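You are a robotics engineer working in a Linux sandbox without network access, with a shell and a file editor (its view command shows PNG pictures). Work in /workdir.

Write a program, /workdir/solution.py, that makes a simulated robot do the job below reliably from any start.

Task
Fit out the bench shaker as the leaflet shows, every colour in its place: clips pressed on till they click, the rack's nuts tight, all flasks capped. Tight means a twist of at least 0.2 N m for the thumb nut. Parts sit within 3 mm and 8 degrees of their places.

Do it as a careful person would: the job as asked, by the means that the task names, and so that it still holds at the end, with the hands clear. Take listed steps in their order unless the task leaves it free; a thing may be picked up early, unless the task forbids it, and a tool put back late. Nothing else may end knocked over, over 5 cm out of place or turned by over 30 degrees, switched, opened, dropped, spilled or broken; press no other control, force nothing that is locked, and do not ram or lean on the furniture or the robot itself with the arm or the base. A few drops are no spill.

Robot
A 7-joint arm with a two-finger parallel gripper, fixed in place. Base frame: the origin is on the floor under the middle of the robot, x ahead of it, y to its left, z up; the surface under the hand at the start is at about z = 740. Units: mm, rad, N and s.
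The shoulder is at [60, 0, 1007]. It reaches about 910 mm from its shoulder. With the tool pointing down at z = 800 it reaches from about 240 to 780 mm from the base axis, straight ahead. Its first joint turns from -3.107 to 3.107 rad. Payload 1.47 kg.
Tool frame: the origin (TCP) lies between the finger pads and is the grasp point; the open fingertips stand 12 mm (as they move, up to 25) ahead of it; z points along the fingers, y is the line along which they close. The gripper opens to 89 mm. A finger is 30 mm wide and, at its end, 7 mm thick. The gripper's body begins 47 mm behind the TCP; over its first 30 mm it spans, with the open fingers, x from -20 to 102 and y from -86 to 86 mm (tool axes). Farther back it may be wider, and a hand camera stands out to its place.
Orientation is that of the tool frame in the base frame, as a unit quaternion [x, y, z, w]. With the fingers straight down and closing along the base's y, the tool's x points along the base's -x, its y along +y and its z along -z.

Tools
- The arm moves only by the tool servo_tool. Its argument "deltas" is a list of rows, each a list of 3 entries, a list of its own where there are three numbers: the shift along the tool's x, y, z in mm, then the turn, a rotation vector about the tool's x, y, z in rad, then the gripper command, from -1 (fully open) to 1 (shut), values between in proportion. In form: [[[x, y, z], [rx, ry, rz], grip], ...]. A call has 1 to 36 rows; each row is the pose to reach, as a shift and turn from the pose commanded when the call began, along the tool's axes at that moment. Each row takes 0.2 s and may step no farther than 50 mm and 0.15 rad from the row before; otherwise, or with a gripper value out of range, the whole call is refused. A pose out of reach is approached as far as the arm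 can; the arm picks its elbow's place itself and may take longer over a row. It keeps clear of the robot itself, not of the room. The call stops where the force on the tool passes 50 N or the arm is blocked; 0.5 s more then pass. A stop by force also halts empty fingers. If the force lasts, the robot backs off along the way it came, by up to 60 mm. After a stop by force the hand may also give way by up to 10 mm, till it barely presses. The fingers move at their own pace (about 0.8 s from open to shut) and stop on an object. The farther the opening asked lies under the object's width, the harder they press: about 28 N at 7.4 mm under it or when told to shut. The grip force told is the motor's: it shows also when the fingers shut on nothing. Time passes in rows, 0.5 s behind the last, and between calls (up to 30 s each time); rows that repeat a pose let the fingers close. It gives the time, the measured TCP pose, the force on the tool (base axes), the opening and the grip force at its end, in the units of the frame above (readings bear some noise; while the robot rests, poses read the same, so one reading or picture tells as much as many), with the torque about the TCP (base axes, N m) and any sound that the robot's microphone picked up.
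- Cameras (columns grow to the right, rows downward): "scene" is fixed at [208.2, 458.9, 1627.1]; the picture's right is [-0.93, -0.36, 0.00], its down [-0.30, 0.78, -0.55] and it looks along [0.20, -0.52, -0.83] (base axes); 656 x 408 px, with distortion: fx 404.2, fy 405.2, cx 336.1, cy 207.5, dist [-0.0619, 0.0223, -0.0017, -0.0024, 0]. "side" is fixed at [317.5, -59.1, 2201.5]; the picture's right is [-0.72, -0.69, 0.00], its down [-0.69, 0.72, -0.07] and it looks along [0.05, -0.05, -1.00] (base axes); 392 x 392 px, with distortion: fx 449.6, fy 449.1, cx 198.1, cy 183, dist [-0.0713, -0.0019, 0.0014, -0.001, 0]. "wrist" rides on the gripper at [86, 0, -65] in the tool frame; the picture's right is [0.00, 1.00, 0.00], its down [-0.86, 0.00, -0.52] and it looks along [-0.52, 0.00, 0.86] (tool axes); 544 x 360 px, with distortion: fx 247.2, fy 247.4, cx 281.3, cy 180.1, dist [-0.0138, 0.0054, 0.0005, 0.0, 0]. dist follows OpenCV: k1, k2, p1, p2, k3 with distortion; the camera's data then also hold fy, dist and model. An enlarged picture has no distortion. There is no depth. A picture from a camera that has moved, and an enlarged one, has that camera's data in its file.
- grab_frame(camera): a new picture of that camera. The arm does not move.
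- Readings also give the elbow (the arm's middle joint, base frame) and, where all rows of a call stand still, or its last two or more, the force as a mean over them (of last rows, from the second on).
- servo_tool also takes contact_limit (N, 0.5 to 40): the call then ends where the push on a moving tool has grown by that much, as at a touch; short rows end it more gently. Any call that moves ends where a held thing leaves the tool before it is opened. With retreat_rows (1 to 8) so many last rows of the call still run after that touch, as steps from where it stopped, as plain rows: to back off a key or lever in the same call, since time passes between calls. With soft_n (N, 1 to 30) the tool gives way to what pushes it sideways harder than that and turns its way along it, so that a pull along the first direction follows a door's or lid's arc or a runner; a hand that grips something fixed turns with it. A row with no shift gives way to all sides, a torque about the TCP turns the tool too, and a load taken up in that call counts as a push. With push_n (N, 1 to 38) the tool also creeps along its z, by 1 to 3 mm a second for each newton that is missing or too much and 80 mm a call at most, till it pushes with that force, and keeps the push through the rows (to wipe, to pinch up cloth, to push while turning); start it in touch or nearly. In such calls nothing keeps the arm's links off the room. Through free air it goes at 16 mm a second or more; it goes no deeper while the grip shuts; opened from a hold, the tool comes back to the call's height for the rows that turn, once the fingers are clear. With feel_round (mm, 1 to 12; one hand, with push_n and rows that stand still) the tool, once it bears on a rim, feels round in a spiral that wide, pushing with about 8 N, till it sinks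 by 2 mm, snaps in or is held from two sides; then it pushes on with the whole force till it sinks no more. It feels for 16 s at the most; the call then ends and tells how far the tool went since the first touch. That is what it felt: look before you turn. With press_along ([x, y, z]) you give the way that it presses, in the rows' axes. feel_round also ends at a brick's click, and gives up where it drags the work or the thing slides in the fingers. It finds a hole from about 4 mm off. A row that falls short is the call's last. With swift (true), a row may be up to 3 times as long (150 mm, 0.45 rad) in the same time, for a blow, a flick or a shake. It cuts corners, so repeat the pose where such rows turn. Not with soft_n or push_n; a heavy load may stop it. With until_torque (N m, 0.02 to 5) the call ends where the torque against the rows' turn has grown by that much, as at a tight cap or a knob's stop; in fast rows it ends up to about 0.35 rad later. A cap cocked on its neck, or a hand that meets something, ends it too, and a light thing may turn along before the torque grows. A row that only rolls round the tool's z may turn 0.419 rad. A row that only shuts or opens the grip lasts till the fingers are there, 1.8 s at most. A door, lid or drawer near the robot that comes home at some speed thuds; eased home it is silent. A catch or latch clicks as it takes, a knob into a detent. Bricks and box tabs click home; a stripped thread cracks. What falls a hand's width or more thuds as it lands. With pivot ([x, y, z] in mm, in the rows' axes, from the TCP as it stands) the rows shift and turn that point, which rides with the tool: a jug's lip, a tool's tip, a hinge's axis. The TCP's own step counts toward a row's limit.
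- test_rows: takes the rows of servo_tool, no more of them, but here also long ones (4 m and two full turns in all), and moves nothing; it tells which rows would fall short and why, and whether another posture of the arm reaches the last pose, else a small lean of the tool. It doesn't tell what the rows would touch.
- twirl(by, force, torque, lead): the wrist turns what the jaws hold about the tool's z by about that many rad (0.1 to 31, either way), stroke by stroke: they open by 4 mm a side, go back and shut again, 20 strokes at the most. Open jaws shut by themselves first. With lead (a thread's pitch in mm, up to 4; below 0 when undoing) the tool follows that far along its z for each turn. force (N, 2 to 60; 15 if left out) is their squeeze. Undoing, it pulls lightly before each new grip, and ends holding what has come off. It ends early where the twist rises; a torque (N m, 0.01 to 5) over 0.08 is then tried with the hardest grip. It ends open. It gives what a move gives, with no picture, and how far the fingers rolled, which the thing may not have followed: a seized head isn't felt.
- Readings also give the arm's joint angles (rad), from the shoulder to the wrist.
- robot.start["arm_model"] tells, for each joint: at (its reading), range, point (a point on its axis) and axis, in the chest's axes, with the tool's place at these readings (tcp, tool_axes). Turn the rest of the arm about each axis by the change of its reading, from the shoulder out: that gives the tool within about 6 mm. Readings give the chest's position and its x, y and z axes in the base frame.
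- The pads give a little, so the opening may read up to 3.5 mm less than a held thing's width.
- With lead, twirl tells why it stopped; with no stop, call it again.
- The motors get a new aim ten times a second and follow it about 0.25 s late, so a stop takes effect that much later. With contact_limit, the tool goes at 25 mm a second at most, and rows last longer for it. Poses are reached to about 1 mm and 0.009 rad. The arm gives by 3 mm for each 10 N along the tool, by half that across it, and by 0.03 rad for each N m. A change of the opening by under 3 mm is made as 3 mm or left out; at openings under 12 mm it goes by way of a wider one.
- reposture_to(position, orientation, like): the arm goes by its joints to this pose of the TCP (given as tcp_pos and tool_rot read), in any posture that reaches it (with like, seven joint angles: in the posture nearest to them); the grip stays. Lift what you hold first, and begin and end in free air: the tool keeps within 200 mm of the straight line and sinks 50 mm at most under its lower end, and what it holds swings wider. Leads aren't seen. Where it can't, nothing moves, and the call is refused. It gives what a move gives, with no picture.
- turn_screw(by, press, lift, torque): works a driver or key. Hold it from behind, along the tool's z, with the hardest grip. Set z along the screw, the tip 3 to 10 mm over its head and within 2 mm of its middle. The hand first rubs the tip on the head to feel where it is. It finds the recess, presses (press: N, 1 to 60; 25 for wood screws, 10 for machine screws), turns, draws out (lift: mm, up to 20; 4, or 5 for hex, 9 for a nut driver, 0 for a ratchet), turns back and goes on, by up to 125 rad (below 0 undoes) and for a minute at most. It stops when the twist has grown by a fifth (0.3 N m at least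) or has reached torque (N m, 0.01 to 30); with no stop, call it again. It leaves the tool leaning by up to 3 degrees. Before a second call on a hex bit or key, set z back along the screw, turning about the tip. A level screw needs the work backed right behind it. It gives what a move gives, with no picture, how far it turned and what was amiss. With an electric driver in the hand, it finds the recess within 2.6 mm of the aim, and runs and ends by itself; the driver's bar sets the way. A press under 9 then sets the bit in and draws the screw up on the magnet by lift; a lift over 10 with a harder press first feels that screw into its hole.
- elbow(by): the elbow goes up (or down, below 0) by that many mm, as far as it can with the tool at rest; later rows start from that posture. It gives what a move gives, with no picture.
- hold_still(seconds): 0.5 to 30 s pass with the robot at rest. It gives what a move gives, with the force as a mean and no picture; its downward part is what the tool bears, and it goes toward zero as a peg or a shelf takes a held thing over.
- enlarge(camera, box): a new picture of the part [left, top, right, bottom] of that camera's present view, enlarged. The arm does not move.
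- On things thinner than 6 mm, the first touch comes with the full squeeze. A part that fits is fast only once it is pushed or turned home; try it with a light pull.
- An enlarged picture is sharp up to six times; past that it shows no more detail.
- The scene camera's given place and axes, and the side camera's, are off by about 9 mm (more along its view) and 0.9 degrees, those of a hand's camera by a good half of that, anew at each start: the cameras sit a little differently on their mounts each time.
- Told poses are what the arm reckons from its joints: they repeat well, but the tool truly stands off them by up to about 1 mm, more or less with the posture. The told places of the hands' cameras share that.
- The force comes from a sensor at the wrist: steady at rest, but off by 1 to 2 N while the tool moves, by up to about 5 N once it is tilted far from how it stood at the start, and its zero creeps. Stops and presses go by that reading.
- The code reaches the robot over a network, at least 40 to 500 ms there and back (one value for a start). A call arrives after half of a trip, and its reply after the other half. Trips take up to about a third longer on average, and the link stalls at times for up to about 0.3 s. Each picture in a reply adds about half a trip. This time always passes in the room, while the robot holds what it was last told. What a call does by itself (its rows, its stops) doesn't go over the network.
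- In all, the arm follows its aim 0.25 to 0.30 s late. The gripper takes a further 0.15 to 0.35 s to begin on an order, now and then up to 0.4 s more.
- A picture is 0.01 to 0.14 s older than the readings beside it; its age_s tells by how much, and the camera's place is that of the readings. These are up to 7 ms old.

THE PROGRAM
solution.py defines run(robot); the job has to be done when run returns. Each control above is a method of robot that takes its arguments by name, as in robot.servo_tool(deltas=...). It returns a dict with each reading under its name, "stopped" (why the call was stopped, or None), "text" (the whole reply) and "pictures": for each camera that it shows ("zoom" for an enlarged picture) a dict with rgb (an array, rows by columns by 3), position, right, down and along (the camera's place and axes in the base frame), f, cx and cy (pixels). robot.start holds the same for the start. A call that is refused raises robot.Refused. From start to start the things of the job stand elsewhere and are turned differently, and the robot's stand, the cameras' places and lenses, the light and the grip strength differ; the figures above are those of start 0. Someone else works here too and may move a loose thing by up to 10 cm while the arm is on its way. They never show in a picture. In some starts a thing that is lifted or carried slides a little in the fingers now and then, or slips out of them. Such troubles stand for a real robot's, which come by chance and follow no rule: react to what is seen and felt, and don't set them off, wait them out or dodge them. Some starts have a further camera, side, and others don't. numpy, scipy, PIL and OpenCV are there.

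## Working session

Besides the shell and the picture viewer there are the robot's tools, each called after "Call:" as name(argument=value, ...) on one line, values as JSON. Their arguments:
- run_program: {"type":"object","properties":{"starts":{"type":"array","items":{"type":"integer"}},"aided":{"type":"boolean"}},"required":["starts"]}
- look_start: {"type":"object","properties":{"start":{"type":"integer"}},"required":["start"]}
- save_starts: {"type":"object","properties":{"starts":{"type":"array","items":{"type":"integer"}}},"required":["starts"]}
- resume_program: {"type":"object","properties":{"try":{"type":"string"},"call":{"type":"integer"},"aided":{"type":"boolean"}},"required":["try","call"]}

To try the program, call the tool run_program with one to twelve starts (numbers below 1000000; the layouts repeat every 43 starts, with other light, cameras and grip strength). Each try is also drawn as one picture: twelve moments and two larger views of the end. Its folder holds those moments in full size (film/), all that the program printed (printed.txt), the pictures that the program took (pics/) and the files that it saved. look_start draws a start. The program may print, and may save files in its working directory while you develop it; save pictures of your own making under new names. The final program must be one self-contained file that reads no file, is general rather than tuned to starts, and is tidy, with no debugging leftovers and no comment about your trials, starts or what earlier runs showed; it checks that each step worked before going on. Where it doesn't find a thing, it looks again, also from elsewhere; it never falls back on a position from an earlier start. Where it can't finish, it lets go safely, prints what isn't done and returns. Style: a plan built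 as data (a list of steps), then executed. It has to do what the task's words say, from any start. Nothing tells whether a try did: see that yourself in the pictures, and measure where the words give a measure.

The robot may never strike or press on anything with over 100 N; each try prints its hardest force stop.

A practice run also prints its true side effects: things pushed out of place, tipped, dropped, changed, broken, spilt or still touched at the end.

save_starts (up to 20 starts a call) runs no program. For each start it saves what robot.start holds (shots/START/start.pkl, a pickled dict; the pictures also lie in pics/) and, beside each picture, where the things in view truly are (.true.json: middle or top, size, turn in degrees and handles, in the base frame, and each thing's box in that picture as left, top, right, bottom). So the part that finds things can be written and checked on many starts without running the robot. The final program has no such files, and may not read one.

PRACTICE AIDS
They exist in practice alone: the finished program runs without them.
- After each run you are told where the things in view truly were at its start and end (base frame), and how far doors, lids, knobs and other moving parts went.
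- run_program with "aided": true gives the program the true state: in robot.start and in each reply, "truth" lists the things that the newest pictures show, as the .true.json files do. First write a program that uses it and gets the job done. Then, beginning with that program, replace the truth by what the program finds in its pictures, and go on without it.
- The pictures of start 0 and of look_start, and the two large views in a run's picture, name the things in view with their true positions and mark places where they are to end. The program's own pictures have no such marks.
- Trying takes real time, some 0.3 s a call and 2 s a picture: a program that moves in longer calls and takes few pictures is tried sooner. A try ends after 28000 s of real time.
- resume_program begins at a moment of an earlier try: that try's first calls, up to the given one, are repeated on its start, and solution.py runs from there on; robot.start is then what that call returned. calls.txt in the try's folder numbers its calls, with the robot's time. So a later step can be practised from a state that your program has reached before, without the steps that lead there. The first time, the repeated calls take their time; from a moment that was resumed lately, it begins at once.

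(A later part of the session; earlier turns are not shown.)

```bash
cd /workdir && wc -l dev/src/* && cat dev/build.sh && cat dev/src/10_geometry* dev/src/20_shapes*
```

```text
  192 dev/src/10_geometry.py
  170 dev/src/20_shapes.py
  408 dev/src/30_vision.py
  157 dev/src/40_arm.py
  410 dev/src/50_bench.py
  176 dev/src/55_moves.py
  331 dev/src/60_job.py
   13 dev/src/90_run.py
 1857 total
#!/bin/bash
cd /workdir; cat dev/src/*.py > solution.py
[ "$1" = final ] || cat dev/debug.py $1 >> solution.py
python3 -m py_compile solution.py && wc -l solution.py
"""Fits out the bench shaker as its leaflet shows.

The hand camera finds the shaker, reads the leaflet and locates every part by
fitting edge models to its pictures.  The job is then built as a list of steps
and executed; each step looks before it grips, looks again before it puts down,
and checks its result.  Units are mm, rad, N and s; poses are 4 x 4 matrices.
"""
import itertools
from contextlib import suppress
from dataclasses import dataclass, field
from functools import cached_property, lru_cache

import cv2
import numpy as np
from scipy.ndimage import gaussian_filter1d, maximum_filter
from scipy.optimize import least_squares
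from scipy.sparse import coo_matrix
from scipy.sparse.csgraph import dijkstra
from scipy.spatial.transform import Rotation

deg = np.radians
inv = np.linalg.inv
norm = np.linalg.norm


class Trouble(Exception):
    """A step has not worked."""


# ------------------------------------------------------------------ geometry

def pose(at=(0, 0, 0), turn=(0, 0, 0)):
    matrix = np.eye(4)
    matrix[:3, :3] = Rotation.from_rotvec(turn).as_matrix()
    matrix[:3, 3] = at
    return matrix


def shift(x=0.0, y=0.0, z=0.0):
    return pose((x, y, z))


def spin(angle):
    return pose(turn=(0, 0, angle))


def tip(angle):
    return pose(turn=(0, angle, 0))


def carry(frame, points):
    return np.asarray(points, float) @ frame[:3, :3].T + frame[:3, 3]


def turn_of(frame):
    return Rotation.from_matrix(frame[:3, :3]).as_rotvec()


def yaw_of(frame):
    """The heading of a frame, read from its y axis so that a lean about it does not matter."""
    return np.arctan2(-frame[0, 1], frame[1, 1])


def tilt_between(frame, other):
    return np.arccos(np.clip(frame[:3, 2] @ other[:3, 2], -1, 1))


def heading(angle):
    return np.array([np.cos(angle), np.sin(angle), 0.0])


def wrapped(angle, period=2 * np.pi):
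    return (angle + period / 2) % period - period / 2


def block(x, y, z):
    """A box from its three ranges, as centre, half sizes and a flag for 'round'."""
    spans = np.array([x, y, z], float)
    return [*spans.mean(1), *np.ptp(spans, axis=1) / 2, 0]


def drum(radius, z, x=0.0, y=0.0):
    """A cylinder along z, in the same form as a block."""
    return [x, y, np.mean(z), radius, radius, np.ptp(z) / 2, 1]


class Solids:
    """Blocks and drums placed in the room, for clearance and for lines of sight."""

    def __init__(self, placed):
        pairs = [(frame, solid) for frame, solids in placed for solid in solids]
        self.axes = np.array([frame[:3, :3] for frame, _ in pairs])
        self.centre = np.array([carry(frame, solid[:3]) for frame, solid in pairs])
        self.half = np.array([solid[3:6] for _, solid in pairs])
        self.round = np.array([bool(solid[6]) for _, solid in pairs])
        self.extent = np.einsum('nij,nj->ni', np.abs(self.axes), self.half)

    def local(self, points, which=slice(None)):
        """The points in the frame of each solid: solids by points by 3."""
        return (points - self.centre[which, None]) @ self.axes[which]

    def distance(self, points, enough=30.0):
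        """The least distance from the points to the solids, up to `enough`; below 0 inside."""
        reach = self.extent + enough
        near = ((self.centre + reach > points.min(0)) & (self.centre - reach < points.max(0))).all(1)
        if not near.any():
            return enough
        local = self.local(points, near)
        x, y, z = np.moveaxis(np.abs(local) - self.half[near, None], -1, 0)
        side = np.where(self.round[near, None], np.hypot(local[..., 0], local[..., 1]) - self.half[near, :1],
                        corner_distance(x, y))
        return min(corner_distance(side, z).min(), enough)

    def hide(self, points, eye):
        """Which of the points the solids hide from the eye."""
        start = self.local(points)
        step = self.local(eye[None]) - start + 1e-9
        half = np.maximum(self.half - 0.3, 0.05)[:, None]
        cuts = np.stack([(-half - start) / step, (half - start) / step])
        enter, leave = cuts.min(0).max(-1), cuts.max(0).min(-1)
        speed = (step[..., :2] ** 2).sum(-1)
        middle = -(start[..., :2] * step[..., :2]).sum(-1) / speed
        spread = middle ** 2 - ((start[..., :2] ** 2).sum(-1) - half[..., 0] ** 2) / speed
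        spread = np.where(self.round[:, None], np.sqrt(spread.clip(0)), np.inf)
        enter, leave = np.maximum(enter, middle - spread), np.minimum(leave, middle + spread)
        return (np.maximum(enter, 0) < np.minimum(leave, 1)).any(0)


def corner_distance(a, b):
    """The signed distance to a solid that ends at two faces, from those to the faces."""
    return np.hypot(a.clip(0), b.clip(0)) + np.maximum(a, b).clip(None, 0)


def skin(solids, step=8.0):
    """Points all over the faces of solids."""
    points = []
    for *centre, half_x, half_y, half_z, is_round in solids:
        half = np.array([half_x, half_y, half_z])
        for axis in range(3):
            lines = [np.linspace(-1, 1, 2 + (k != axis) * int(2 * half[k] / step)) for k in range(3)]
            unit = np.stack(np.meshgrid(*lines), -1).reshape(-1, 3)
            if is_round:
                unit[:, :2] /= norm(unit[:, :2], axis=1, keepdims=True).clip(1)
            points.append(centre + unit * half)
    return np.unique(np.concatenate(points), axis=0)


class Relief:
    """The height of the topmost surface all over the bench, in square cells."""

    CELL = 2.0

    def __init__(self, points, centre, floor):
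        self.corner = centre[:2] - 450 * self.CELL
        heights = np.full((900, 900), floor, np.float32)
        np.maximum.at(heights, self.cells(points), points[:, 2].astype(np.float32))
        self.heights = cv2.morphologyEx(heights, cv2.MORPH_CLOSE, np.ones((3, 3)))

    def cells(self, points):
        index = ((points[..., :2] - self.corner) / self.CELL).round().astype(int).clip(0, 899)
        return index[..., 0], index[..., 1]

    def disc(self, radius):
        return cv2.getStructuringElement(cv2.MORPH_ELLIPSE, (2 * round(radius / self.CELL) + 1,) * 2)

    def highest(self, radius):
        """For each cell, the highest surface within the radius."""
        return cv2.dilate(self.heights, self.disc(radius))

    def lowest(self, radius):
        return cv2.erode(self.heights, self.disc(radius))


def cheapest_way(costs, axes, first, last):
    """The nodes of the cheapest way through a lattice with these axes and these costs for each mm."""
    numbers = np.arange(costs.size).reshape(costs.shape)
    links = []
    for step in list(itertools.product((-1, 0, 1), repeat=3))[14:]:
        here, there = (tuple(slice(int(k * side > 0), -1 if k * side < 0 else None) for k in step) for side in (-1, 1))
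        weights = (costs[here] + costs[there]) * (norm(step @ axes) + 0.5)
        links.append([values[np.isfinite(weights)] for values in (weights, numbers[here], numbers[there])])
    weights, *ends = map(np.concatenate, zip(*links))
    graph = coo_matrix((weights, ends), (costs.size,) * 2)
    totals, onward = dijkstra(graph, False, numbers[tuple(last)], return_predecessors=True)
    nodes = [numbers[tuple(first)]]
    if np.isinf(totals[nodes[0]]):
        raise Trouble('there is no free way')
    while onward[nodes[-1]] >= 0:
        nodes.append(onward[nodes[-1]])
    return np.transpose(np.unravel_index(nodes, costs.shape))


# ------------------------------------------------------------------ shapes
# An edge is cut into pieces of five points each.  A part's frame stands in the
# middle of its foot, z up; the shaker's lies in the middle of the platform's
# top, x to the back and y to the left.

def piece_steps(pieces):
    return (np.arange(pieces * 5) + 0.5).reshape(pieces, 5, 1) / (pieces * 5)


def rim(radius, z, x=0.0, y=0.0):
    angle = 2 * np.pi * piece_steps(int(np.clip(radius * 1.6, 8, 28)))
    return np.concatenate([x + radius * np.cos(angle), y + radius * np.sin(angle), z + 0 * angle], axis=-1)


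def line(start, end, piece=6.0):
    start, end = np.array(start, float), np.array(end, float)
    return start + (end - start) * piece_steps(max(int(norm(end - start) / piece), 1))


def outline(half_x, half_y, z):
    corners = [(half_x, half_y, z), (-half_x, half_y, z), (-half_x, -half_y, z), (half_x, -half_y, z)]
    return [line(corners[k - 1], corners[k], 8.0) for k in range(4)]


@dataclass(eq=False)
class Shape:
    name: str
    solids: list                    # what the hand must keep clear of, and what blocks the view
    marks: list                     # edges that stay where they are from wherever one looks
    walls: list = ()                # round walls (radius, z, radius, z, x, y), whose outlines show
    plates: list = ()               # plates (half length, half width, z, z), whose outlines show
    paint: np.ndarray = None        # points on or in it at which a picture shows its colour
    period: float = 0.0             # the least turn that leaves it unchanged; 0 if it is round
    lying: float = 90.0             # its tilt on its side, in degrees

    def edges(self, eye):
        """All edges, with the outlines of the walls as seen from the eye (given in this frame)."""
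        found = list(self.marks)
        for half_x, half_y, low, high in self.plates:
            facing = (eye[0] > half_x, eye[1] > half_y, eye[0] < -half_x, eye[1] < -half_y)
            found += [outline(half_x, half_y, low if facing[k] else high)[k] for k in range(4)]
        for r0, z0, r1, z1, x, y in self.walls:
            away = eye[:2] - (x, y)
            cosine = (r0 + (r1 - r0) / (z1 - z0) * (eye[2] - z0)) / max(norm(away), 1e-6)
            if abs(cosine) < 0.9:
                for side in (-1, 1):
                    out = heading(np.arctan2(away[1], away[0]) + side * np.arccos(cosine))
                    found.append(line(out * r0 + (x, y, z0), out * r1 + (x, y, z1), 4.0))
        return np.concatenate(found)

    @cached_property
    def corners(self):
        """The corners of the box round it."""
        solids = np.array(self.solids)
        low, high = (solids[:, :3] - solids[:, 3:6]).min(0), (solids[:, :3] + solids[:, 3:6]).max(0)
        return np.array(list(itertools.product(*zip(low, high))))

    @cached_property
    def middle(self):
        return self.corners.mean(0)

    @cached_property
    def skin(self):
        return skin(self.solids)

    @cached_property
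    def fine_skin(self):
        return skin(self.solids, Relief.CELL)


SNAP_STUDS = [(-42.0, y) for y in (117.0, 39.0, -39.0, -117.0)]
THREADED_STUDS = [(52.0, y) for y in (93.0, -93.0)]
SOCKETS = [56.0, 28.0, 0.0, -28.0, -56.0]
TRAY_DEPTH = 69.5                   # of the trays' floors under the platform
BENCH_DEPTH = 73.5
QUARTERS = [spin(k * np.pi / 2) for k in range(4)]

SHAKER = Shape(
    'shaker',
    solids=[block((-85, 85), (-156, 156), (-3.4, 0)), block((-100, 100), (-140, 140), (-BENCH_DEPTH, -20)),
            *[drum(5, (0, 5.8), x, y) for x, y in SNAP_STUDS], *[drum(4, (0, 21.7), x, y) for x, y in THREADED_STUDS]],
    marks=[*[rim(r, z, x, y) for x, y in SNAP_STUDS for r, z in ((5, 5.8), (3.5, 7.3))],
           *[rim(r, z, x, y) for x, y in THREADED_STUDS for r, z in ((4, 21.7), (3, 22.8))]],
    walls=[(4, 2, 4, 20, x, y) for x, y in THREADED_STUDS],
    plates=[(85, 156, -3.4, 0)],
    paint=rim(30, 0)[:, 0], period=2 * np.pi)
BENCH = Shape('bench', solids=[block((-900, 900), (-900, 900), (-200, 0))], marks=[])
TRAY = Shape(
    'tray',
    solids=[block((-160, 160), (-125, 125), (-4, 0)),
            *[block((side * 155, side * 160), (-125, 125), (0, 10)) for side in (-1, 1)],
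            *[block((-160, 160), (side * 120, side * 125), (0, 10)) for side in (-1, 1)]],
    marks=[side[2:-2] for side in outline(159.8, 124.8, 9.8)], period=np.pi)
CUP = Shape('cup', solids=[drum(13, (0, 33))], marks=[])
PEG = Shape('peg', solids=[drum(4, (0, 20))], marks=[])
RACK = Shape(
    'rack',
    solids=[block((-105.8, 105.8), (-16.9, 16.9), (0, 6.2)), block((-69, 69), (-15, 15), (0, 30)),
            *[drum(13.4, (0, 33), x) for x in SOCKETS]],
    marks=[*[rim(4.8, 6.2, x) for x in (-93, 93)], *[rim(r, 33, x) for x in SOCKETS for r in (13.4, 9.6)]],
    plates=[(105.8, 16.9, 0, 6.2)], period=np.pi)
NUT = Shape(
    'nut',
    solids=[drum(12.85, (29.3, 41.85)), drum(11.6, (30, 43)), drum(8, (0, 28))],
    marks=[rim(11.6, 43), rim(12.85, 41.85), rim(12.85, 29.3), rim(8, 0.3)],
    walls=[(12.85, 29, 12.85, 41, 0, 0), (8, 2, 8, 26, 0, 0)], lying=80.5)
CLIP = Shape(
    'clip',
    solids=[drum(28.6, (0, 7.5)), *[block((side * 26.4, side * 27.6), (-8, 8), (0, 25)) for side in (-1, 1)],
            *[block((-8, 8), (side * 26.4, side * 27.6), (0, 25)) for side in (-1, 1)]],
    marks=[rim(28.6, 7.5), rim(5.6, 7.5), rim(28.6, 0),
           *[carry(quarter, line((r, -7.5, z), (r, 7.5, z), 3.0))
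             for quarter in QUARTERS for r, z in ((28.95, 28.7), (30.1, 28.3))]],
    period=np.pi / 2, lying=93.0)
TUBE = Shape(
    'tube',
    solids=[drum(9.5, (79, 98.7)), drum(8.3, (80, 100)), drum(7.9, (0, 80))],
    marks=[rim(8.3, 100), rim(9.5, 98.7), rim(9.5, 79)],
    walls=[(9.5, 77, 9.5, 98, 0, 0), (7.9, 36, 7.9, 74, 0, 0)],
    paint=np.concatenate([rim(4, z)[:, 0] for z in (87, 94)]), lying=89.0)
FLASK = Shape(
    'flask',
    solids=[drum(25.5, (0, 6.5)), drum(22, (0, 17)), drum(19.65, (0, 27.2)), drum(14.5, (0, 42.9)),
            drum(12.2, (0, 53)), drum(9.53, (0, 80))],
    marks=[rim(9.53, 80), rim(9.53, 63.2), rim(14.5, 42.9), rim(19.65, 27.2), rim(25.5, 6.5)],
    walls=[(19.65, 27.2, 14.5, 42.9, 0, 0), (9.53, 68, 9.53, 79, 0, 0)],
    paint=rim(17.4, 35)[:, 0], lying=102.0)
CAP = Shape(
    'cap',
    solids=[drum(14.2, (0, 23.4)), drum(12.72, (0, 25))],
    marks=[rim(12.72, 25), rim(14.2, 23.4), rim(14.2, 0), rim(11.6, 0)],
    walls=[(14.2, 1, 14.2, 23, 0, 0)],
    paint=np.concatenate([rim(9, z)[:, 0] for z in (5, 20)]))

# The leaflet's drawing "from above" is the fitted-out platform at a smaller scale.
DRAWING_SCALE = 0.345
DRAWING = Shape(
    'leaflet', solids=[block((-47, 285), (-118, 320), (-60, 0))],
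    marks=[DRAWING_SCALE * edge for edge in (
        *[line(piece[0, 0], piece[-1, -1], 20.0) for piece in outline(85, 156, 0)],
        *[rim(20, 0, x, y)[::2] for x, y in SNAP_STUDS], *[rim(12, 0, x, y)[::2] for x, y in THREADED_STUDS])])


def tip_ahead(opening):
    """How far the fingertips stand ahead of the TCP."""
    return np.sqrt(55.0 ** 2 - (opening / 2 - 8.9) ** 2) - 30.0


def finger_solids(opening):
    """The fingers and their links in the tool frame, the two fingertips first."""
    end, inner = tip_ahead(opening), opening / 2
    links = [((-15, 15), (inner, inner + 7), (end - 12, end)),
             ((-15, 15), (inner, inner + 14), (end - 45, end - 12)),
             ((-16, 16), (inner, inner + 30), (end - 62, end - 44)),
             ((-12, 12), (20, 53 + 0.42 * opening), (end - 90, end - 60))]
    return [block(x, side * np.array(y), z) for x, y, z in links for side in (-1, 1)]


HAND_BODY = [block((-20, 33), (-50, 50), (-90, -47)), block((-38, 38), (-53, 53), (-260, -90)),
             block((-55, -30), (-18, 18), (-119, -81)), block((35, 80), (-6, 6), (-128, -85)),
             block((73, 101), (-15, 15), (-90, -64)), block((80, 108), (-15, 15), (-99, -75))]


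@lru_cache(maxsize=None)
def hand_skin(opening):
    """Points on the fingertips, and on the rest of the hand."""
    fingers = finger_solids(opening)
    return skin(fingers[:2], 5.0), np.vstack([skin(fingers[2:], 10.0), skin(HAND_BODY, 15.0)])
```

```bash
cd /workdir && cat dev/src/30_vision*
```

```text
# ------------------------------------------------------------------ pictures

def sample(image, pixels):
    """The image's values at pixel positions of any shape."""
    flat = pixels.reshape(-1, 2).astype(np.float32)
    grid = np.concatenate([flat, np.zeros((1024 - len(flat) % 1024, 2), np.float32)]).reshape(-1, 1024, 2)
    values = cv2.remap(image, grid, None, cv2.INTER_LINEAR).reshape(-1, image.shape[2])
    return values[:len(flat)].reshape(*pixels.shape[:-1], image.shape[2])


def edge_field(image, blur):
    """Per pixel the edge's direction as a double angle; its length nears 1 on clear edges of any contrast."""
    smooth = cv2.GaussianBlur(image, (0, 0), blur)
    gx, gy = (cv2.Sobel(smooth, cv2.CV_32F, *order, scale=1 / 8) for order in ((1, 0), (0, 1)))
    xx, yy, xy = ((a * b).mean(-1) for a, b in ((gx, gx), (gy, gy), (gx, gy)))
    floor = max(6 * np.median(xx + yy), 0.05)
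    return np.dstack([xx - yy, 2 * xy]) / (xx + yy + floor)[..., None], np.sqrt(floor)


def normals_of(pixels):
    """The unit normals at the points of edge pieces in a picture."""
    along = np.gradient(pixels, axis=-2)
    along /= norm(along, axis=-1, keepdims=True) + 1e-9
    return np.stack([along[..., 1], -along[..., 0]], axis=-1)


def double_angle(normals):
    return np.stack([normals[..., 0] ** 2 - normals[..., 1] ** 2, 2 * normals[..., 0] * normals[..., 1]], axis=-1)


def camera_pose(picture):
    axes = Rotation.from_matrix(np.transpose([picture[key] for key in ('right', 'down', 'along')]))
    return pose(picture['position'], axes.as_rotvec())


class View:
    """A picture of the hand camera with the poses of camera and tool."""

    def __init__(self, picture, tool, opening, mount_error):
        self.rgb = picture['rgb'].astype(np.float32)
        self.focal, self.centre = picture['f'], np.array([picture['cx'], picture['cy']])
        self.camera = camera_pose(picture) @ mount_error
        self.tool = tool
        self.hand = (tool, finger_solids(opening))
        self.fields = {}

    @property
    def eye(self):
        return self.camera[:3, 3]

    def project(self, points):
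        local = (points - self.eye) @ self.camera[:3, :3]
        return self.centre + self.focal * local[..., :2] / local[..., 2:].clip(1.0)

    def scale(self, point):
        """Pixels per mm at a point."""
        return self.focal / max((point - self.eye) @ self.camera[:3, 2], 1.0)

    def shows(self, points, obstacles):
        pixels = self.project(points)
        shown = self.frames(pixels)
        shown[shown] = ~Solids([self.hand, *obstacles]).hide(points[shown], self.eye)
        return shown

    def frames(self, pixels):
        return ((pixels > 3) & (pixels < np.array(self.rgb.shape[1::-1]) - 4)).all(-1)

    def field(self, blur):
        if blur not in self.fields:
            self.fields[blur] = edge_field(self.rgb, blur)
        return self.fields[blur]


@dataclass(eq=False)
class Thing:
    shape: Shape
    pose: np.ndarray
    colour: str = ''
    quality: float = 0.0                            # how well its edges met the last pictures, up to 1
    riders: list = field(default_factory=list)      # what is mounted on it

    @property
    def at(self):
        return self.pose[:3, 3]

    @property
    def middle(self):
        return carry(self.pose, self.shape.middle)

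    @property
    def body(self):
        return self.pose, self.shape.solids

    def move(self, new_pose):
        for rider in self.riders:
            rider.move(new_pose @ inv(self.pose) @ rider.pose)
        self.pose = new_pose

    def __str__(self):
        return f'{self.colour} {self.shape.name}'.strip()


def best_first(things):
    return sorted(things, key=lambda thing: -thing.quality)


def visible_edges(thing, view, obstacles, anywhere=False):
    """The edge pieces of the thing and its riders that the view should show, in the thing's frame.

    With `anywhere`, only what the thing hides of itself is left out.
    """
    group = [thing, *thing.riders]
    edges = np.concatenate([carry(one.pose, one.shape.edges(carry(inv(one.pose), view.eye))) for one in group])
    run, sight = edges[:, 4] - edges[:, 0], edges[:, 2] - view.eye
    edges = edges[norm(np.cross(run, sight), axis=1) > 0.3 * norm(run, axis=1) * norm(sight, axis=1)]
    ends, bodies = edges[:, ::4].reshape(-1, 3), [*(one.body for one in group), *obstacles]
    shown = ~Solids(bodies).hide(ends, view.eye) if anywhere else view.shows(ends, bodies)
    return carry(inv(thing.pose), edges[shown.reshape(-1, 2).all(1)])


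def agreement(thing, view, edges, poses, slack):
    """For each of the poses, how well each edge piece lies on an edge of the picture, give or take the slack."""
    blur = max(round(slack * view.scale(thing.at), 1), 1.2)
    wanted = double_angle(normals_of(view.project(carry(thing.pose, edges))))[:, 1:4:2]
    points = np.einsum('kij,npj->knpi', poses[:, :3, :3], edges[:, 1:4:2], optimize=True) + poses[:, None, None, :3, 3]
    return (sample(view.field(blur)[0], view.project(points)) * wanted).sum(-1).mean(-1)


def edge_equations(view, points, tolerance):
    """Looks across each edge piece for the picture's edge.

    Returns by how many pixels it lies off, a weight, the piece's middle, and
    the pixels gained for each mm by which the piece moves.
    """
    pixels = view.project(points)
    normals = normals_of(pixels)
    steps = np.arange(-np.ceil(2.5 * tolerance) - 3, np.ceil(2.5 * tolerance) + 3.1, 0.5)
    profile = sample(view.rgb, pixels[:, :, None] + normals[:, :, None] * steps[:, None]).mean(1)
    slope = 2 * np.sqrt((gaussian_filter1d(profile, 1.8, axis=1, order=1, mode='nearest') ** 2).mean(-1))
    before, here, after = slope[:, :-2], slope[:, 1:-1], slope[:, 2:]
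    offsets = steps[1:-1] + 0.25 * (before - after) / np.minimum(before - 2 * here + after, -1e-9)
    peak = (here > before) & (here >= after)
    strength = here ** 2 / (here ** 2 + view.field(1.2)[1] ** 2)
    merit = np.where(peak, strength * np.exp(-0.5 * (np.where(peak, offsets, 0) / tolerance) ** 2), 0)
    best = np.arange(len(points)), merit.argmax(1)
    middle, normal = points[:, 2], normals[:, 2]
    local = (middle - view.eye) @ view.camera[:3, :3]
    depth = local[:, 2:]
    gain = np.hstack([normal, -(normal * local[:, :2]).sum(1, keepdims=True) / depth]) * view.focal / depth
    return np.where(peak[best], offsets[best], 0), merit[best], middle, gain @ view.camera[:3, :3].T


def motion_gain(frame, points, gain):
    """Pixels gained for a shift and a turn of the points in the given frame."""
    return np.hstack([gain @ frame[:3, :3], np.cross(points - frame[:3, 3], gain) @ frame[:3, :3]])


def try_offsets(thing, views, obstacles, frame, offsets, step):
    """Moves the thing by that one of the offsets (shift and turn in the frame) that suits the views best."""
    moves = np.tile(np.eye(4), (len(offsets), 1, 1))
    moves[:, :3, :3], moves[:, :3, 3] = Rotation.from_rotvec(offsets[:, 3:]).as_matrix(), offsets[:, :3]
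    poses = frame @ moves @ inv(frame) @ thing.pose
    score = -1e-6 * norm(offsets, axis=1)
    for view in views:
        edges = visible_edges(thing, view, obstacles)
        if len(edges):
            score = score + agreement(thing, view, edges, poses, step / 2).sum(1)
    thing.move(poses[score.argmax()])


def grid(*ranges):
    """All combinations of six (extent, step) ranges about zero; 0 stands for no range."""
    axes = [np.arange(-round(r[0] / r[1]), round(r[0] / r[1]) + 1) * r[1] if r else [0.0] for r in ranges]
    return np.stack(np.meshgrid(*axes), axis=-1).reshape(-1, 6)


def refine(thing, views, obstacles, spread, frame=None, tolerances=(1.2, 0.8, 0.5, 0.35, 0.25, 0.25)):
    """Fits the thing's pose to the views; `spread` tells how far it may shift and turn in the frame.

    Returns the number of edge pieces that the fit rests on.
    """
    frame = thing.pose if frame is None else frame
    spread = np.maximum(spread, 1e-6)
    seat, change = inv(frame) @ thing.pose, np.zeros(6)
    seen = [(view, edges) for view in views if len(edges := visible_edges(thing, view, obstacles))]
    for tolerance in tolerances:
        normal, pull = np.diag(spread ** -2.0), -change / spread ** 2
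        for view, edges in seen:
            scale = view.scale(thing.at)
            offset, weight, points, gain = edge_equations(view, carry(thing.pose, edges), max(tolerance * scale, 0.8))
            gain = motion_gain(frame @ pose(change[:3]), points, gain)
            weight = weight / (0.4 ** 2 + (0.2 * scale) ** 2)
            normal, pull = normal + gain.T @ (gain * weight[:, None]), pull + gain.T @ (offset * weight)
        change = change + np.linalg.solve(normal, pull)
        thing.move(frame @ pose(change[:3], change[3:]) @ seat)
    scores = [agreement(thing, view, edges, thing.pose[None], 0.5 * (len(views) > 1))[0] for view, edges in seen]
    thing.quality = float(np.concatenate([np.zeros(6), *scores]).mean())
    return sum(map(len, scores))


def calibrate(shaker, views):
    """Fits the shaker and the error of the camera's mount together; corrects the views and returns that error."""
    sightings = []
    for view in views:
        alone = Thing(SHAKER, shaker.pose)
        try_offsets(alone, [view], [], alone.pose, grid((24, 2), (24, 2), (16, 4), 0, 0, (0.02, 0.02)), 3.0)
        refine(alone, [view], [], [6, 6, 6, 0.02, 0.02, 0.02], tolerances=(3, 2, 1.5, 1, 0.7, 0.5))
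        if alone.quality > 0.5:
            edges = visible_edges(alone, view, [])
            offset, weight, _, _ = edge_equations(view, carry(alone.pose, edges), 0.8)
            pixels = view.project(carry(alone.pose, edges))
            normal = normals_of(pixels)[:, 2]
            sightings.append((view, edges[:, 2], pixels[:, 2] + normal * offset[:, None],
                              normal * np.sqrt(weight)[:, None] / 0.4))
    if len(sightings) < 4:
        raise Trouble('too few pictures show the shaker')
    # Unknown: the shaker's place and heading, the mount's error, and the arm's own small error in each view.
    spread = np.array([30, 30, 15, 0.1] + [7] * 3 + [0.012] * 3 + ([0.3] * 3 + [0.0012] * 3) * len(sightings))

    def unpack(scaled):
        values = scaled * spread
        return (shaker.pose @ pose(values[:3], (0, 0, values[3])),
                *[pose(six[:3], six[3:]) for six in values[4:].reshape(-1, 6)])

    def misfit(scaled):
        place, error, *wobbles = unpack(scaled)
        return np.concatenate([scaled] + [
            ((view.project(carry(view.camera @ inv(view.camera @ error @ wobble) @ place, points)) - seen) * normal).sum(1)
            for (view, points, seen, normal), wobble in zip(sightings, wobbles)])

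    place, error, *_ = unpack(least_squares(misfit, np.zeros(len(spread)), max_nfev=6).x)
    shaker.move(place)
    for view in views:
        view.camera = view.camera @ error
    return error


def search(shape, views, centre, extent, cell, count):
    """The likeliest upright poses of a shape whose foot is level with `centre`, within `extent` of it."""
    steps = np.arange(-round(extent / cell), round(extent / cell) + 1) * cell
    ground = np.stack([*np.meshgrid(steps, steps), np.zeros((len(steps),) * 2)], axis=-1) + centre
    tops = shape.edges(np.array([0, 0, 1e4]))
    tops = tops[~Solids([(np.eye(4), shape.solids)]).hide(tops[:, 2], np.array([0, 0, 150.0]))]
    levels = (tops[:, 0, 2] / 3).round()
    reach = norm(tops[..., :2], axis=-1).max()
    size = int(reach / cell) + 2
    yaws = np.arange(0, min(shape.period, np.pi), 2.5 * cell / reach) if shape.period else [0.0]
    scores = np.zeros((len(yaws), len(steps), len(steps)), np.float32)
    for level in np.unique(levels):
        edges = tops[levels == level]
        plan_field = 0
        for view in views:
            blurred = cv2.GaussianBlur(view.rgb, (0, 0), max(0.4 * cell * view.scale(centre), 0.5))
            pixels = view.project(ground + (0, 0, edges[..., 2].mean()))
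            framed = view.frames(pixels)
            if framed.any():
                plan = cv2.remap(blurred, pixels.astype(np.float32), None, cv2.INTER_LINEAR, None, cv2.BORDER_REFLECT)
                plan_field = plan_field + edge_field(plan, 0.9)[0] * framed[..., None].astype(np.float32)
        if np.isscalar(plan_field):
            return []
        for score, yaw in zip(scores, yaws):
            flat = carry(spin(yaw), edges)[..., :2] / cell
            kernel = np.zeros((2 * size + 1, 2 * size + 1, 2), np.float32)
            column, row = (flat.reshape(-1, 2).round().astype(int) + size).T
            np.add.at(kernel, (row, column), double_angle(normals_of(flat)).reshape(-1, 2))
            for k in range(2):
                score += cv2.filter2D(plan_field[..., k], -1, kernel[..., k], borderType=cv2.BORDER_CONSTANT)
    best = scores.max(0)
    rows, columns = np.nonzero(best == maximum_filter(best, int(14 / cell) | 1))
    order = np.argsort(-best[rows, columns])[:count]
    return [pose(ground[row, column], (0, 0, yaws[scores[:, row, column].argmax()]))
            for row, column in zip(rows[order], columns[order])]


def resting_places(shape, relief, centre, extent):
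    """Yields each attitude in which a shape can lie near `centre`, with the places of its middle where it can."""
    points = skin(shape.solids, 4.0) - shape.middle
    radius = norm(points, axis=1).max()
    step = np.clip(np.degrees(3.5 / radius), 5, 12)
    tilts = np.arange(shape.lying % (1.5 * step), 175, 1.5 * step)
    tilts = deg([0, *tilts[tilts > 5], 180])
    spins = np.arange(0, shape.period, shape.period / (4 if radius < 50 else 2)) if shape.period else [0.0]
    inner, border = round(extent / relief.CELL), int(radius / relief.CELL) + 1
    steps = np.arange(-inner - border, inner + border + 1) * relief.CELL
    plan = np.stack(np.meshgrid(steps, steps, indexing='ij'), axis=-1) + centre[:2]
    ground, size = relief.heights[relief.cells(plan)], 2 * inner + 1
    plan = plan[border:-border, border:-border]

    def height(attitude):
        turned = carry(attitude, points)
        turned = turned[np.argsort(turned[:, 2])]
        flat = turned[:, :2] * (1 - 3 / norm(turned[:, :2], axis=1, keepdims=True).clip(3))
        cells = (flat / relief.CELL).round().astype(int) + border
        lowest = np.unique((cells // 2) @ (1000, 1), return_index=True)[1]
        found = np.zeros((size, size), np.float32)
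        for (row, column), depth in zip(cells[lowest], turned[lowest, 2].tolist()):
            np.maximum(found, ground[row:row + size, column:column + size] - depth, out=found)
        return found

    for own_turn, azimuth in itertools.product(spins, deg(np.arange(0, 359, step))):
        attitudes = [spin(azimuth) @ tip(tilt) @ spin(own_turn) for tilt in tilts]
        heights = np.array([height(attitude) for attitude in attitudes])
        for k, attitude in enumerate(attitudes):
            repeated = k in (0, len(tilts) - 1) and (own_turn > 0 or azimuth > shape.period)
            stable = heights[k] <= heights[max(k - 1, 0):k + 2].min(0)
            if stable.any() and not repeated:
                yield attitude, np.column_stack([plan[stable], heights[k][stable]])


def search_fallen(shape, views, centre, rests, count):
    """The likeliest poses of a shape among its resting places."""
    found = []
    for attitude, places in rests:
        model = Thing(shape, pose(centre) @ attitude @ pose(-shape.middle))
        edges = [carry(model.pose, visible_edges(model, view, [], anywhere=True)) - centre for view in views]
        pieces = sum(map(len, edges))
        for stride, kept in ((pieces // 40 + 1, 300), (1, 12)):
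            votes = np.zeros(len(places))
            for view, seen in zip(views, edges):
                wanted = double_angle(normals_of(view.project(seen[::stride] + centre)))[:, 2]
                field = view.field(max(round(view.scale(centre), 1), 1.2))[0]
                votes += (sample(field, view.project(seen[::stride, 2] + places[:, None])) * wanted).sum((1, 2))
            order = np.argsort(-votes)[:kept]
            places, votes = places[order], votes[order]
        found += [(vote / (pieces + 20), place, attitude) for vote, place in zip(votes, places)]
    chosen = []
    for _, place, attitude in sorted(found, key=lambda one: -one[0]):
        if all(norm(place - other) > 8 or tilt_between(attitude, its) > deg(25) for other, its in chosen):
            chosen.append((place, attitude))
            if len(chosen) == count:
                break
    return [pose(place) @ attitude @ pose(-shape.middle) for place, attitude in chosen]


def colour_of(thing, views, obstacles):
    """The median colour of the thing's painted points."""
    points = carry(thing.pose, thing.shape.paint)
    seen = [sample(view.rgb, view.project(points))[view.shows(points, obstacles)] for view in views]
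    seen = np.concatenate(seen)
    return np.median(seen, axis=0) if len(seen) else np.zeros(3)


def turn_hollow_to_foot(cap, views, obstacles):
    """A cap's edges fit either way round; its open end is the one that is darker inside than at the lip."""
    evidence = 0.0
    for view, (height, sign) in itertools.product(views, ((-0.2, 1), (25.2, -1))):
        inside, lip = (carry(cap.pose, np.vstack([rim(radius, height)[:, 0] for radius in radii]))
                       for radii in ((3, 6, 8, 10), (12.8,)))
        if view.shows(inside, [cap.body, *obstacles]).mean() > 0.7:
            dark, bright = (np.percentile(sample(view.rgb, view.project(points)).max(-1), share) + 3
                            for points, share in ((inside, 20), (lip, 50)))
            facing = abs(cap.pose[:3, 2] @ (view.eye - cap.middle)) / norm(view.eye - cap.middle)
            evidence += sign * facing * (np.log(bright / dark) - 0.5)
            note('hollow', sign, round(facing, 2), round(np.log(bright / dark), 2))
    if evidence < 0:
        cap.move(cap.pose @ pose(2 * CAP.middle, (np.pi, 0, 0)))


HUES = {'red': 3, 'orange': 23, 'yellow': 44, 'green': 138, 'blue': 216, 'purple': 266, 'pink': 345}
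TUBE_COLOURS = ('white', 'black', 'orange', 'purple', 'pink')
FLASK_COLOURS = ('red', 'yellow', 'green', 'blue')


def colour_name(rgb, dark_grey, choices):
    """Which of the choices the colour is, or ''; `dark_grey` is the platform's colour in the same light."""
    hue, saturation, value = cv2.cvtColor(np.float32([[rgb / dark_grey]]), cv2.COLOR_RGB2HSV)[0, 0]
    if saturation < 0.21:
        name = 'white' if value > 1.7 else 'black'
        return name if name in choices else ''
    miss, name = min((abs(wrapped(hue - HUES[name], 360)), name) for name in choices if name in HUES)
    return name if miss < 28 else ''


def find_drawing(view):
    """The leaflet's drawing from above, a dark four-cornered patch on paper; None if the view does not show it."""
    bright = cv2.GaussianBlur(view.rgb, (0, 0), 0.7).max(-1)
    paper = cv2.morphologyEx(bright, cv2.MORPH_CLOSE, np.ones((int(view.focal / 3.5) | 1,) * 2))
    lens = np.array([[view.focal, 0, view.centre[0]], [0, view.focal, view.centre[1]], [0, 0, 1]])
    corners = DRAWING_SCALE * np.array([(85, 156, 0), (85, -156, 0), (-85, -156, 0), (-85, 156, 0)], float)
    found = []
    for contour in cv2.findContours(np.uint8(bright < 0.5 * paper), cv2.RETR_LIST, cv2.CHAIN_APPROX_NONE)[0]:
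        hull = cv2.convexHull(contour)
        quad = cv2.approxPolyDP(hull, 0.03 * cv2.arcLength(hull, True), True)[:, 0].astype(float)
        if len(quad) != 4 or cv2.contourArea(hull) < (view.focal / 12) ** 2:
            continue
        for first in range(4):
            _, turns, places, _ = cv2.solvePnPGeneric(corners, np.roll(quad, first, 0), lens, None,
                                                      flags=cv2.SOLVEPNP_IPPE)
            for turn, place in zip(turns, places):
                drawing = Thing(DRAWING, view.camera @ pose(place.ravel(), turn.ravel()))
                if drawing.pose[2, 0] > 0.6 and drawing.pose[2, 2] > 0 and abs(drawing.pose[2, 1]) < 0.2:
                    refine(drawing, [view], [], [15, 15, 15, 0.1, 0.1, 0.1], tolerances=(2.5, 1.5, 1, 0.6, 0.4))
                    found.append(drawing)
    return max((drawing for drawing in found if drawing.quality > 0.55), key=lambda one: one.quality, default=None)


def read_drawing(drawing, view):
    """The colours of the tubes and of the flasks from left to right; None unless each shows once."""
    def ink(x, y, radius):
        points = carry(drawing.pose, DRAWING_SCALE * rim(radius, 0, x, y)[:, 0])
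        return np.median(sample(view.rgb, view.project(points)), axis=0)

    paper = ink(0, -190, 8)
    tubes = [colour_name(ink(THREADED_STUDS[0][0], y, 3), paper / 3.5, TUBE_COLOURS) for y in SOCKETS]
    flasks = [colour_name(ink(x, y, 7), paper / 3.5, FLASK_COLOURS) for x, y in SNAP_STUDS]
    return (tubes, flasks) if set(tubes) == set(TUBE_COLOURS) and set(flasks) == set(FLASK_COLOURS) else None
```

```bash
cd /workdir && cat dev/src/40_arm*
```

```text
# ------------------------------------------------------------------ the arm

FULLY_OPEN = 88.8
FINGERS_DOWN = tip(np.pi)
STRETCH = 638.0                     # the farthest from the shoulder that the wrist is sent


def tool_pose(at, yaw, lean=0.0):
    """The camera looks toward `yaw`; a lean above 0 raises it and points the fingers to its side."""
    return pose(at, (0, 0, yaw)) @ FINGERS_DOWN @ tip(lean)


def above(tool, height):
    return shift(z=height) @ tool


class Arm:
    """Moves, grips and takes pictures.

    Ways are laid out in bearings: azimuth and radius about the shoulder, height, the hand's
    twist against the azimuth (which the last joint allows from about 0 to 2 pi), and its tilt.
    """

    def __init__(self, robot):
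        self.robot = robot
        start = robot.start
        self.shoulder = np.add(start['chest position'], start['arm_model']['point'][0])
        self.grip_command = -1.0
        self.clicks = 0
        self.out_of_reach = []      # poses that the robot has declined
        self.read(start)
        self.lens = start['pictures'].get('wrist') or robot.grab_frame(camera='wrist')['pictures']['wrist']
        self.mount_error = np.eye(4)
        self.mount = inv(self.tool) @ camera_pose(self.lens)

    def read(self, reply):
        self.reply = reply
        self.tool = pose(reply['tcp_pos'], Rotation.from_quat(reply['tool_rot']).as_rotvec())
        self.opening = min(max(reply['opening'], 0.0), FULLY_OPEN)
        self.joints = reply['joint angles']
        self.clicks += any(sound in str(reply.get('heard')) for sound in ('snap', 'click'))
        return reply

    # -- what it can reach

    def bearings(self, tool):
        x, y, _ = tool[:3, 3] - self.shoulder
        azimuth, yaw = np.arctan2(y, x), yaw_of(tool)
        twist = (yaw - azimuth) % (2 * np.pi)
        if tool is self.tool and abs(twist - np.pi) > deg(155):
            twist += 2 * np.pi * round((np.pi - self.joints[6] - twist) / (2 * np.pi))
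        return np.r_[azimuth, np.hypot(x, y), tool[2, 3], twist, turn_of(inv(tool_pose((0, 0, 0), yaw)) @ tool)]

    def pose_at(self, bearings):
        azimuth, radius, height, twist = bearings[:4]
        at = self.shoulder * (1, 1, 0) + radius * heading(azimuth) + (0, 0, height)
        return tool_pose(at, azimuth + twist) @ pose(turn=bearings[4:])

    def stretch(self, tools):
        """How far from the shoulder the wrist has to be for each pose."""
        away = np.einsum('...i,...ij->...j', self.shoulder - tools[..., :3, 3], tools[..., :3, :3]) + (0, 0, 247)
        return np.hypot(away[..., 2], np.hypot(away[..., 0], away[..., 1]) - 76)

    def strain(self, tools, from_twist=np.pi):
        """How awkward each pose is for the arm; infinite if it is out of reach."""
        x, y, _ = np.moveaxis(tools[..., :3, 3] - self.shoulder, -1, 0)
        twist = (np.arctan2(-tools[..., 0, 1], tools[..., 1, 1]) - np.arctan2(y, x)) % (2 * np.pi)
        stretch, tilt = self.stretch(tools), np.arccos(np.clip(-tools[..., 2, 2], -1, 1))
        fine = ((stretch < STRETCH) & (np.hypot(x, y) > 200) & (abs(twist - np.pi) < deg(150))
                & (tilt < deg(100)) & (abs(tools[..., 2, 1]) < 0.83))
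        for declined in self.out_of_reach:
            fine &= ((norm(tools[..., :3, 3] - declined[:3, 3], axis=-1) > 90)
                     | ((tools[..., :3, :3] * declined[:3, :3]).sum((-1, -2)) < 1 + 2 * np.cos(deg(22))))
        return np.where(fine, (stretch - 615).clip(0) / 10 + tilt / deg(8) + abs(twist - from_twist) / 5, np.inf)

    def way(self, corners, step=32.0, turn=0.11):
        """Poses from one set of bearings to the next, no farther apart than the step and the turn."""
        poses = []
        for start, end in zip(corners, corners[1:]):
            change = end - start
            length = norm([change[0] * max(start[1], end[1]), *change[1:3]])
            count = int(max(length / step, (abs(change[0] + change[3]) + norm(change[4:])) / turn)) + 1
            poses += [self.pose_at(start + change * min(k / count, 1)) for k in range(1, count + 2)]
        return poses

    def rows(self, poses):
        """The poses as shifts and turns from the present one; the turns run on smoothly past half a circle."""
        rows, turn = [], np.zeros(3)
        for step in inv(self.tool) @ np.array(poses):
            short = turn_of(step)
            long = short * (1 - 2 * np.pi / max(norm(short), 1e-9))
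            turn = short if norm(short - turn) <= norm(long - turn) else long
            rows.append([step[:3, 3].tolist(), turn.tolist(), self.grip_command])
        return rows

    def can_follow(self, poses):
        """Asks the robot, without moving."""
        some = poses[::-(len(poses) // 36 + 1)][::-1]
        return 'would fall short' not in self.robot.test_rows(deltas=self.rows(some))

    # -- moving

    def follow(self, poses, **guard):
        """Goes through the poses; returns whether it got to the end."""
        for first in range(0, len(poses), 28):
            some = poses[first:first + 28]
            stopped = self.read(self.robot.servo_tool(deltas=self.rows(some), **guard))['stopped']
            miss = inv(some[-1]) @ self.tool
            if stopped or norm(miss[:3, 3]) > 14 or norm(turn_of(miss)) > 0.035:
                return False
        return True

    def go(self, goal, step=20.0, **guard):
        """Goes to a pose near by and lets the arm settle there."""
        return self.follow(self.way([self.bearings(self.tool), self.bearings(goal)], step) + [goal], **guard)

    def lower(self, goal, force):
        """Goes down to a pose, slowly over its last part, and on till it pushes with that force."""
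        stages = [self.bearings(one) for one in (self.tool, above(goal, 3), above(goal, -5))]
        self.follow(self.way(stages[:2], 2.5)[:-1] + self.way(stages[1:], 0.85), contact_limit=force)

    def unwind(self):
        """Takes the ordinary posture, fingers down; the hand has to be well up."""
        azimuth, radius, height = self.bearings(self.tool)[:3]
        goal = self.pose_at(np.array([azimuth, np.clip(radius, 380, 560), height, np.pi, 0, 0, 0]))
        self.read(self.robot.reposture_to(
            position=goal[:3, 3].tolist(), orientation=Rotation.from_matrix(goal[:3, :3]).as_quat().tolist(),
            like=[azimuth, 0.0, 0.0, 1.8, 0.0, 1.3, 0.0]))

    def grip(self, opening):
        self.grip_command = float(np.clip(1 - 2 * opening / FULLY_OPEN, -1, 1))
        self.follow([self.tool])

    # -- looking

    def camera_at(self, eye, yaw, slope):
        """The tool's pose that puts the camera at `eye`, with the part of its picture that the
        fingers leave free looking toward `yaw`, by `slope` off the vertical."""
        tool = tool_pose((0, 0, 0), yaw, deg(15) - slope)
        return pose(eye - carry(tool, self.mount[:3, 3])) @ tool

    def look(self, points=None):
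        """A view without distortion, enlarged to the part that holds the points."""
        size = np.array(self.lens['rgb'].shape[1::-1])
        low, high = np.zeros(2), size
        if points is not None:
            local = carry(inv(self.tool @ self.mount @ self.mount_error), points)
            pixels = self.lens['f'] * local[:, :2] / local[:, 2:].clip(10) + (self.lens['cx'], self.lens['cy'])
            pixels = pixels.clip(0, size)
            span = size * np.clip(((np.ptp(pixels, axis=0) + 12) / size).max(), 0.2, 1)
            low = ((pixels.min(0) + pixels.max(0) - span) / 2).clip(0, size - span)
            high = low + span
        picture = self.robot.enlarge(camera='wrist', box=[int(value) for value in (*low, *high)])['pictures']['zoom']
        self.tool = camera_pose(picture) @ inv(self.mount)
        return View(picture, self.tool, self.opening, self.mount_error)
```

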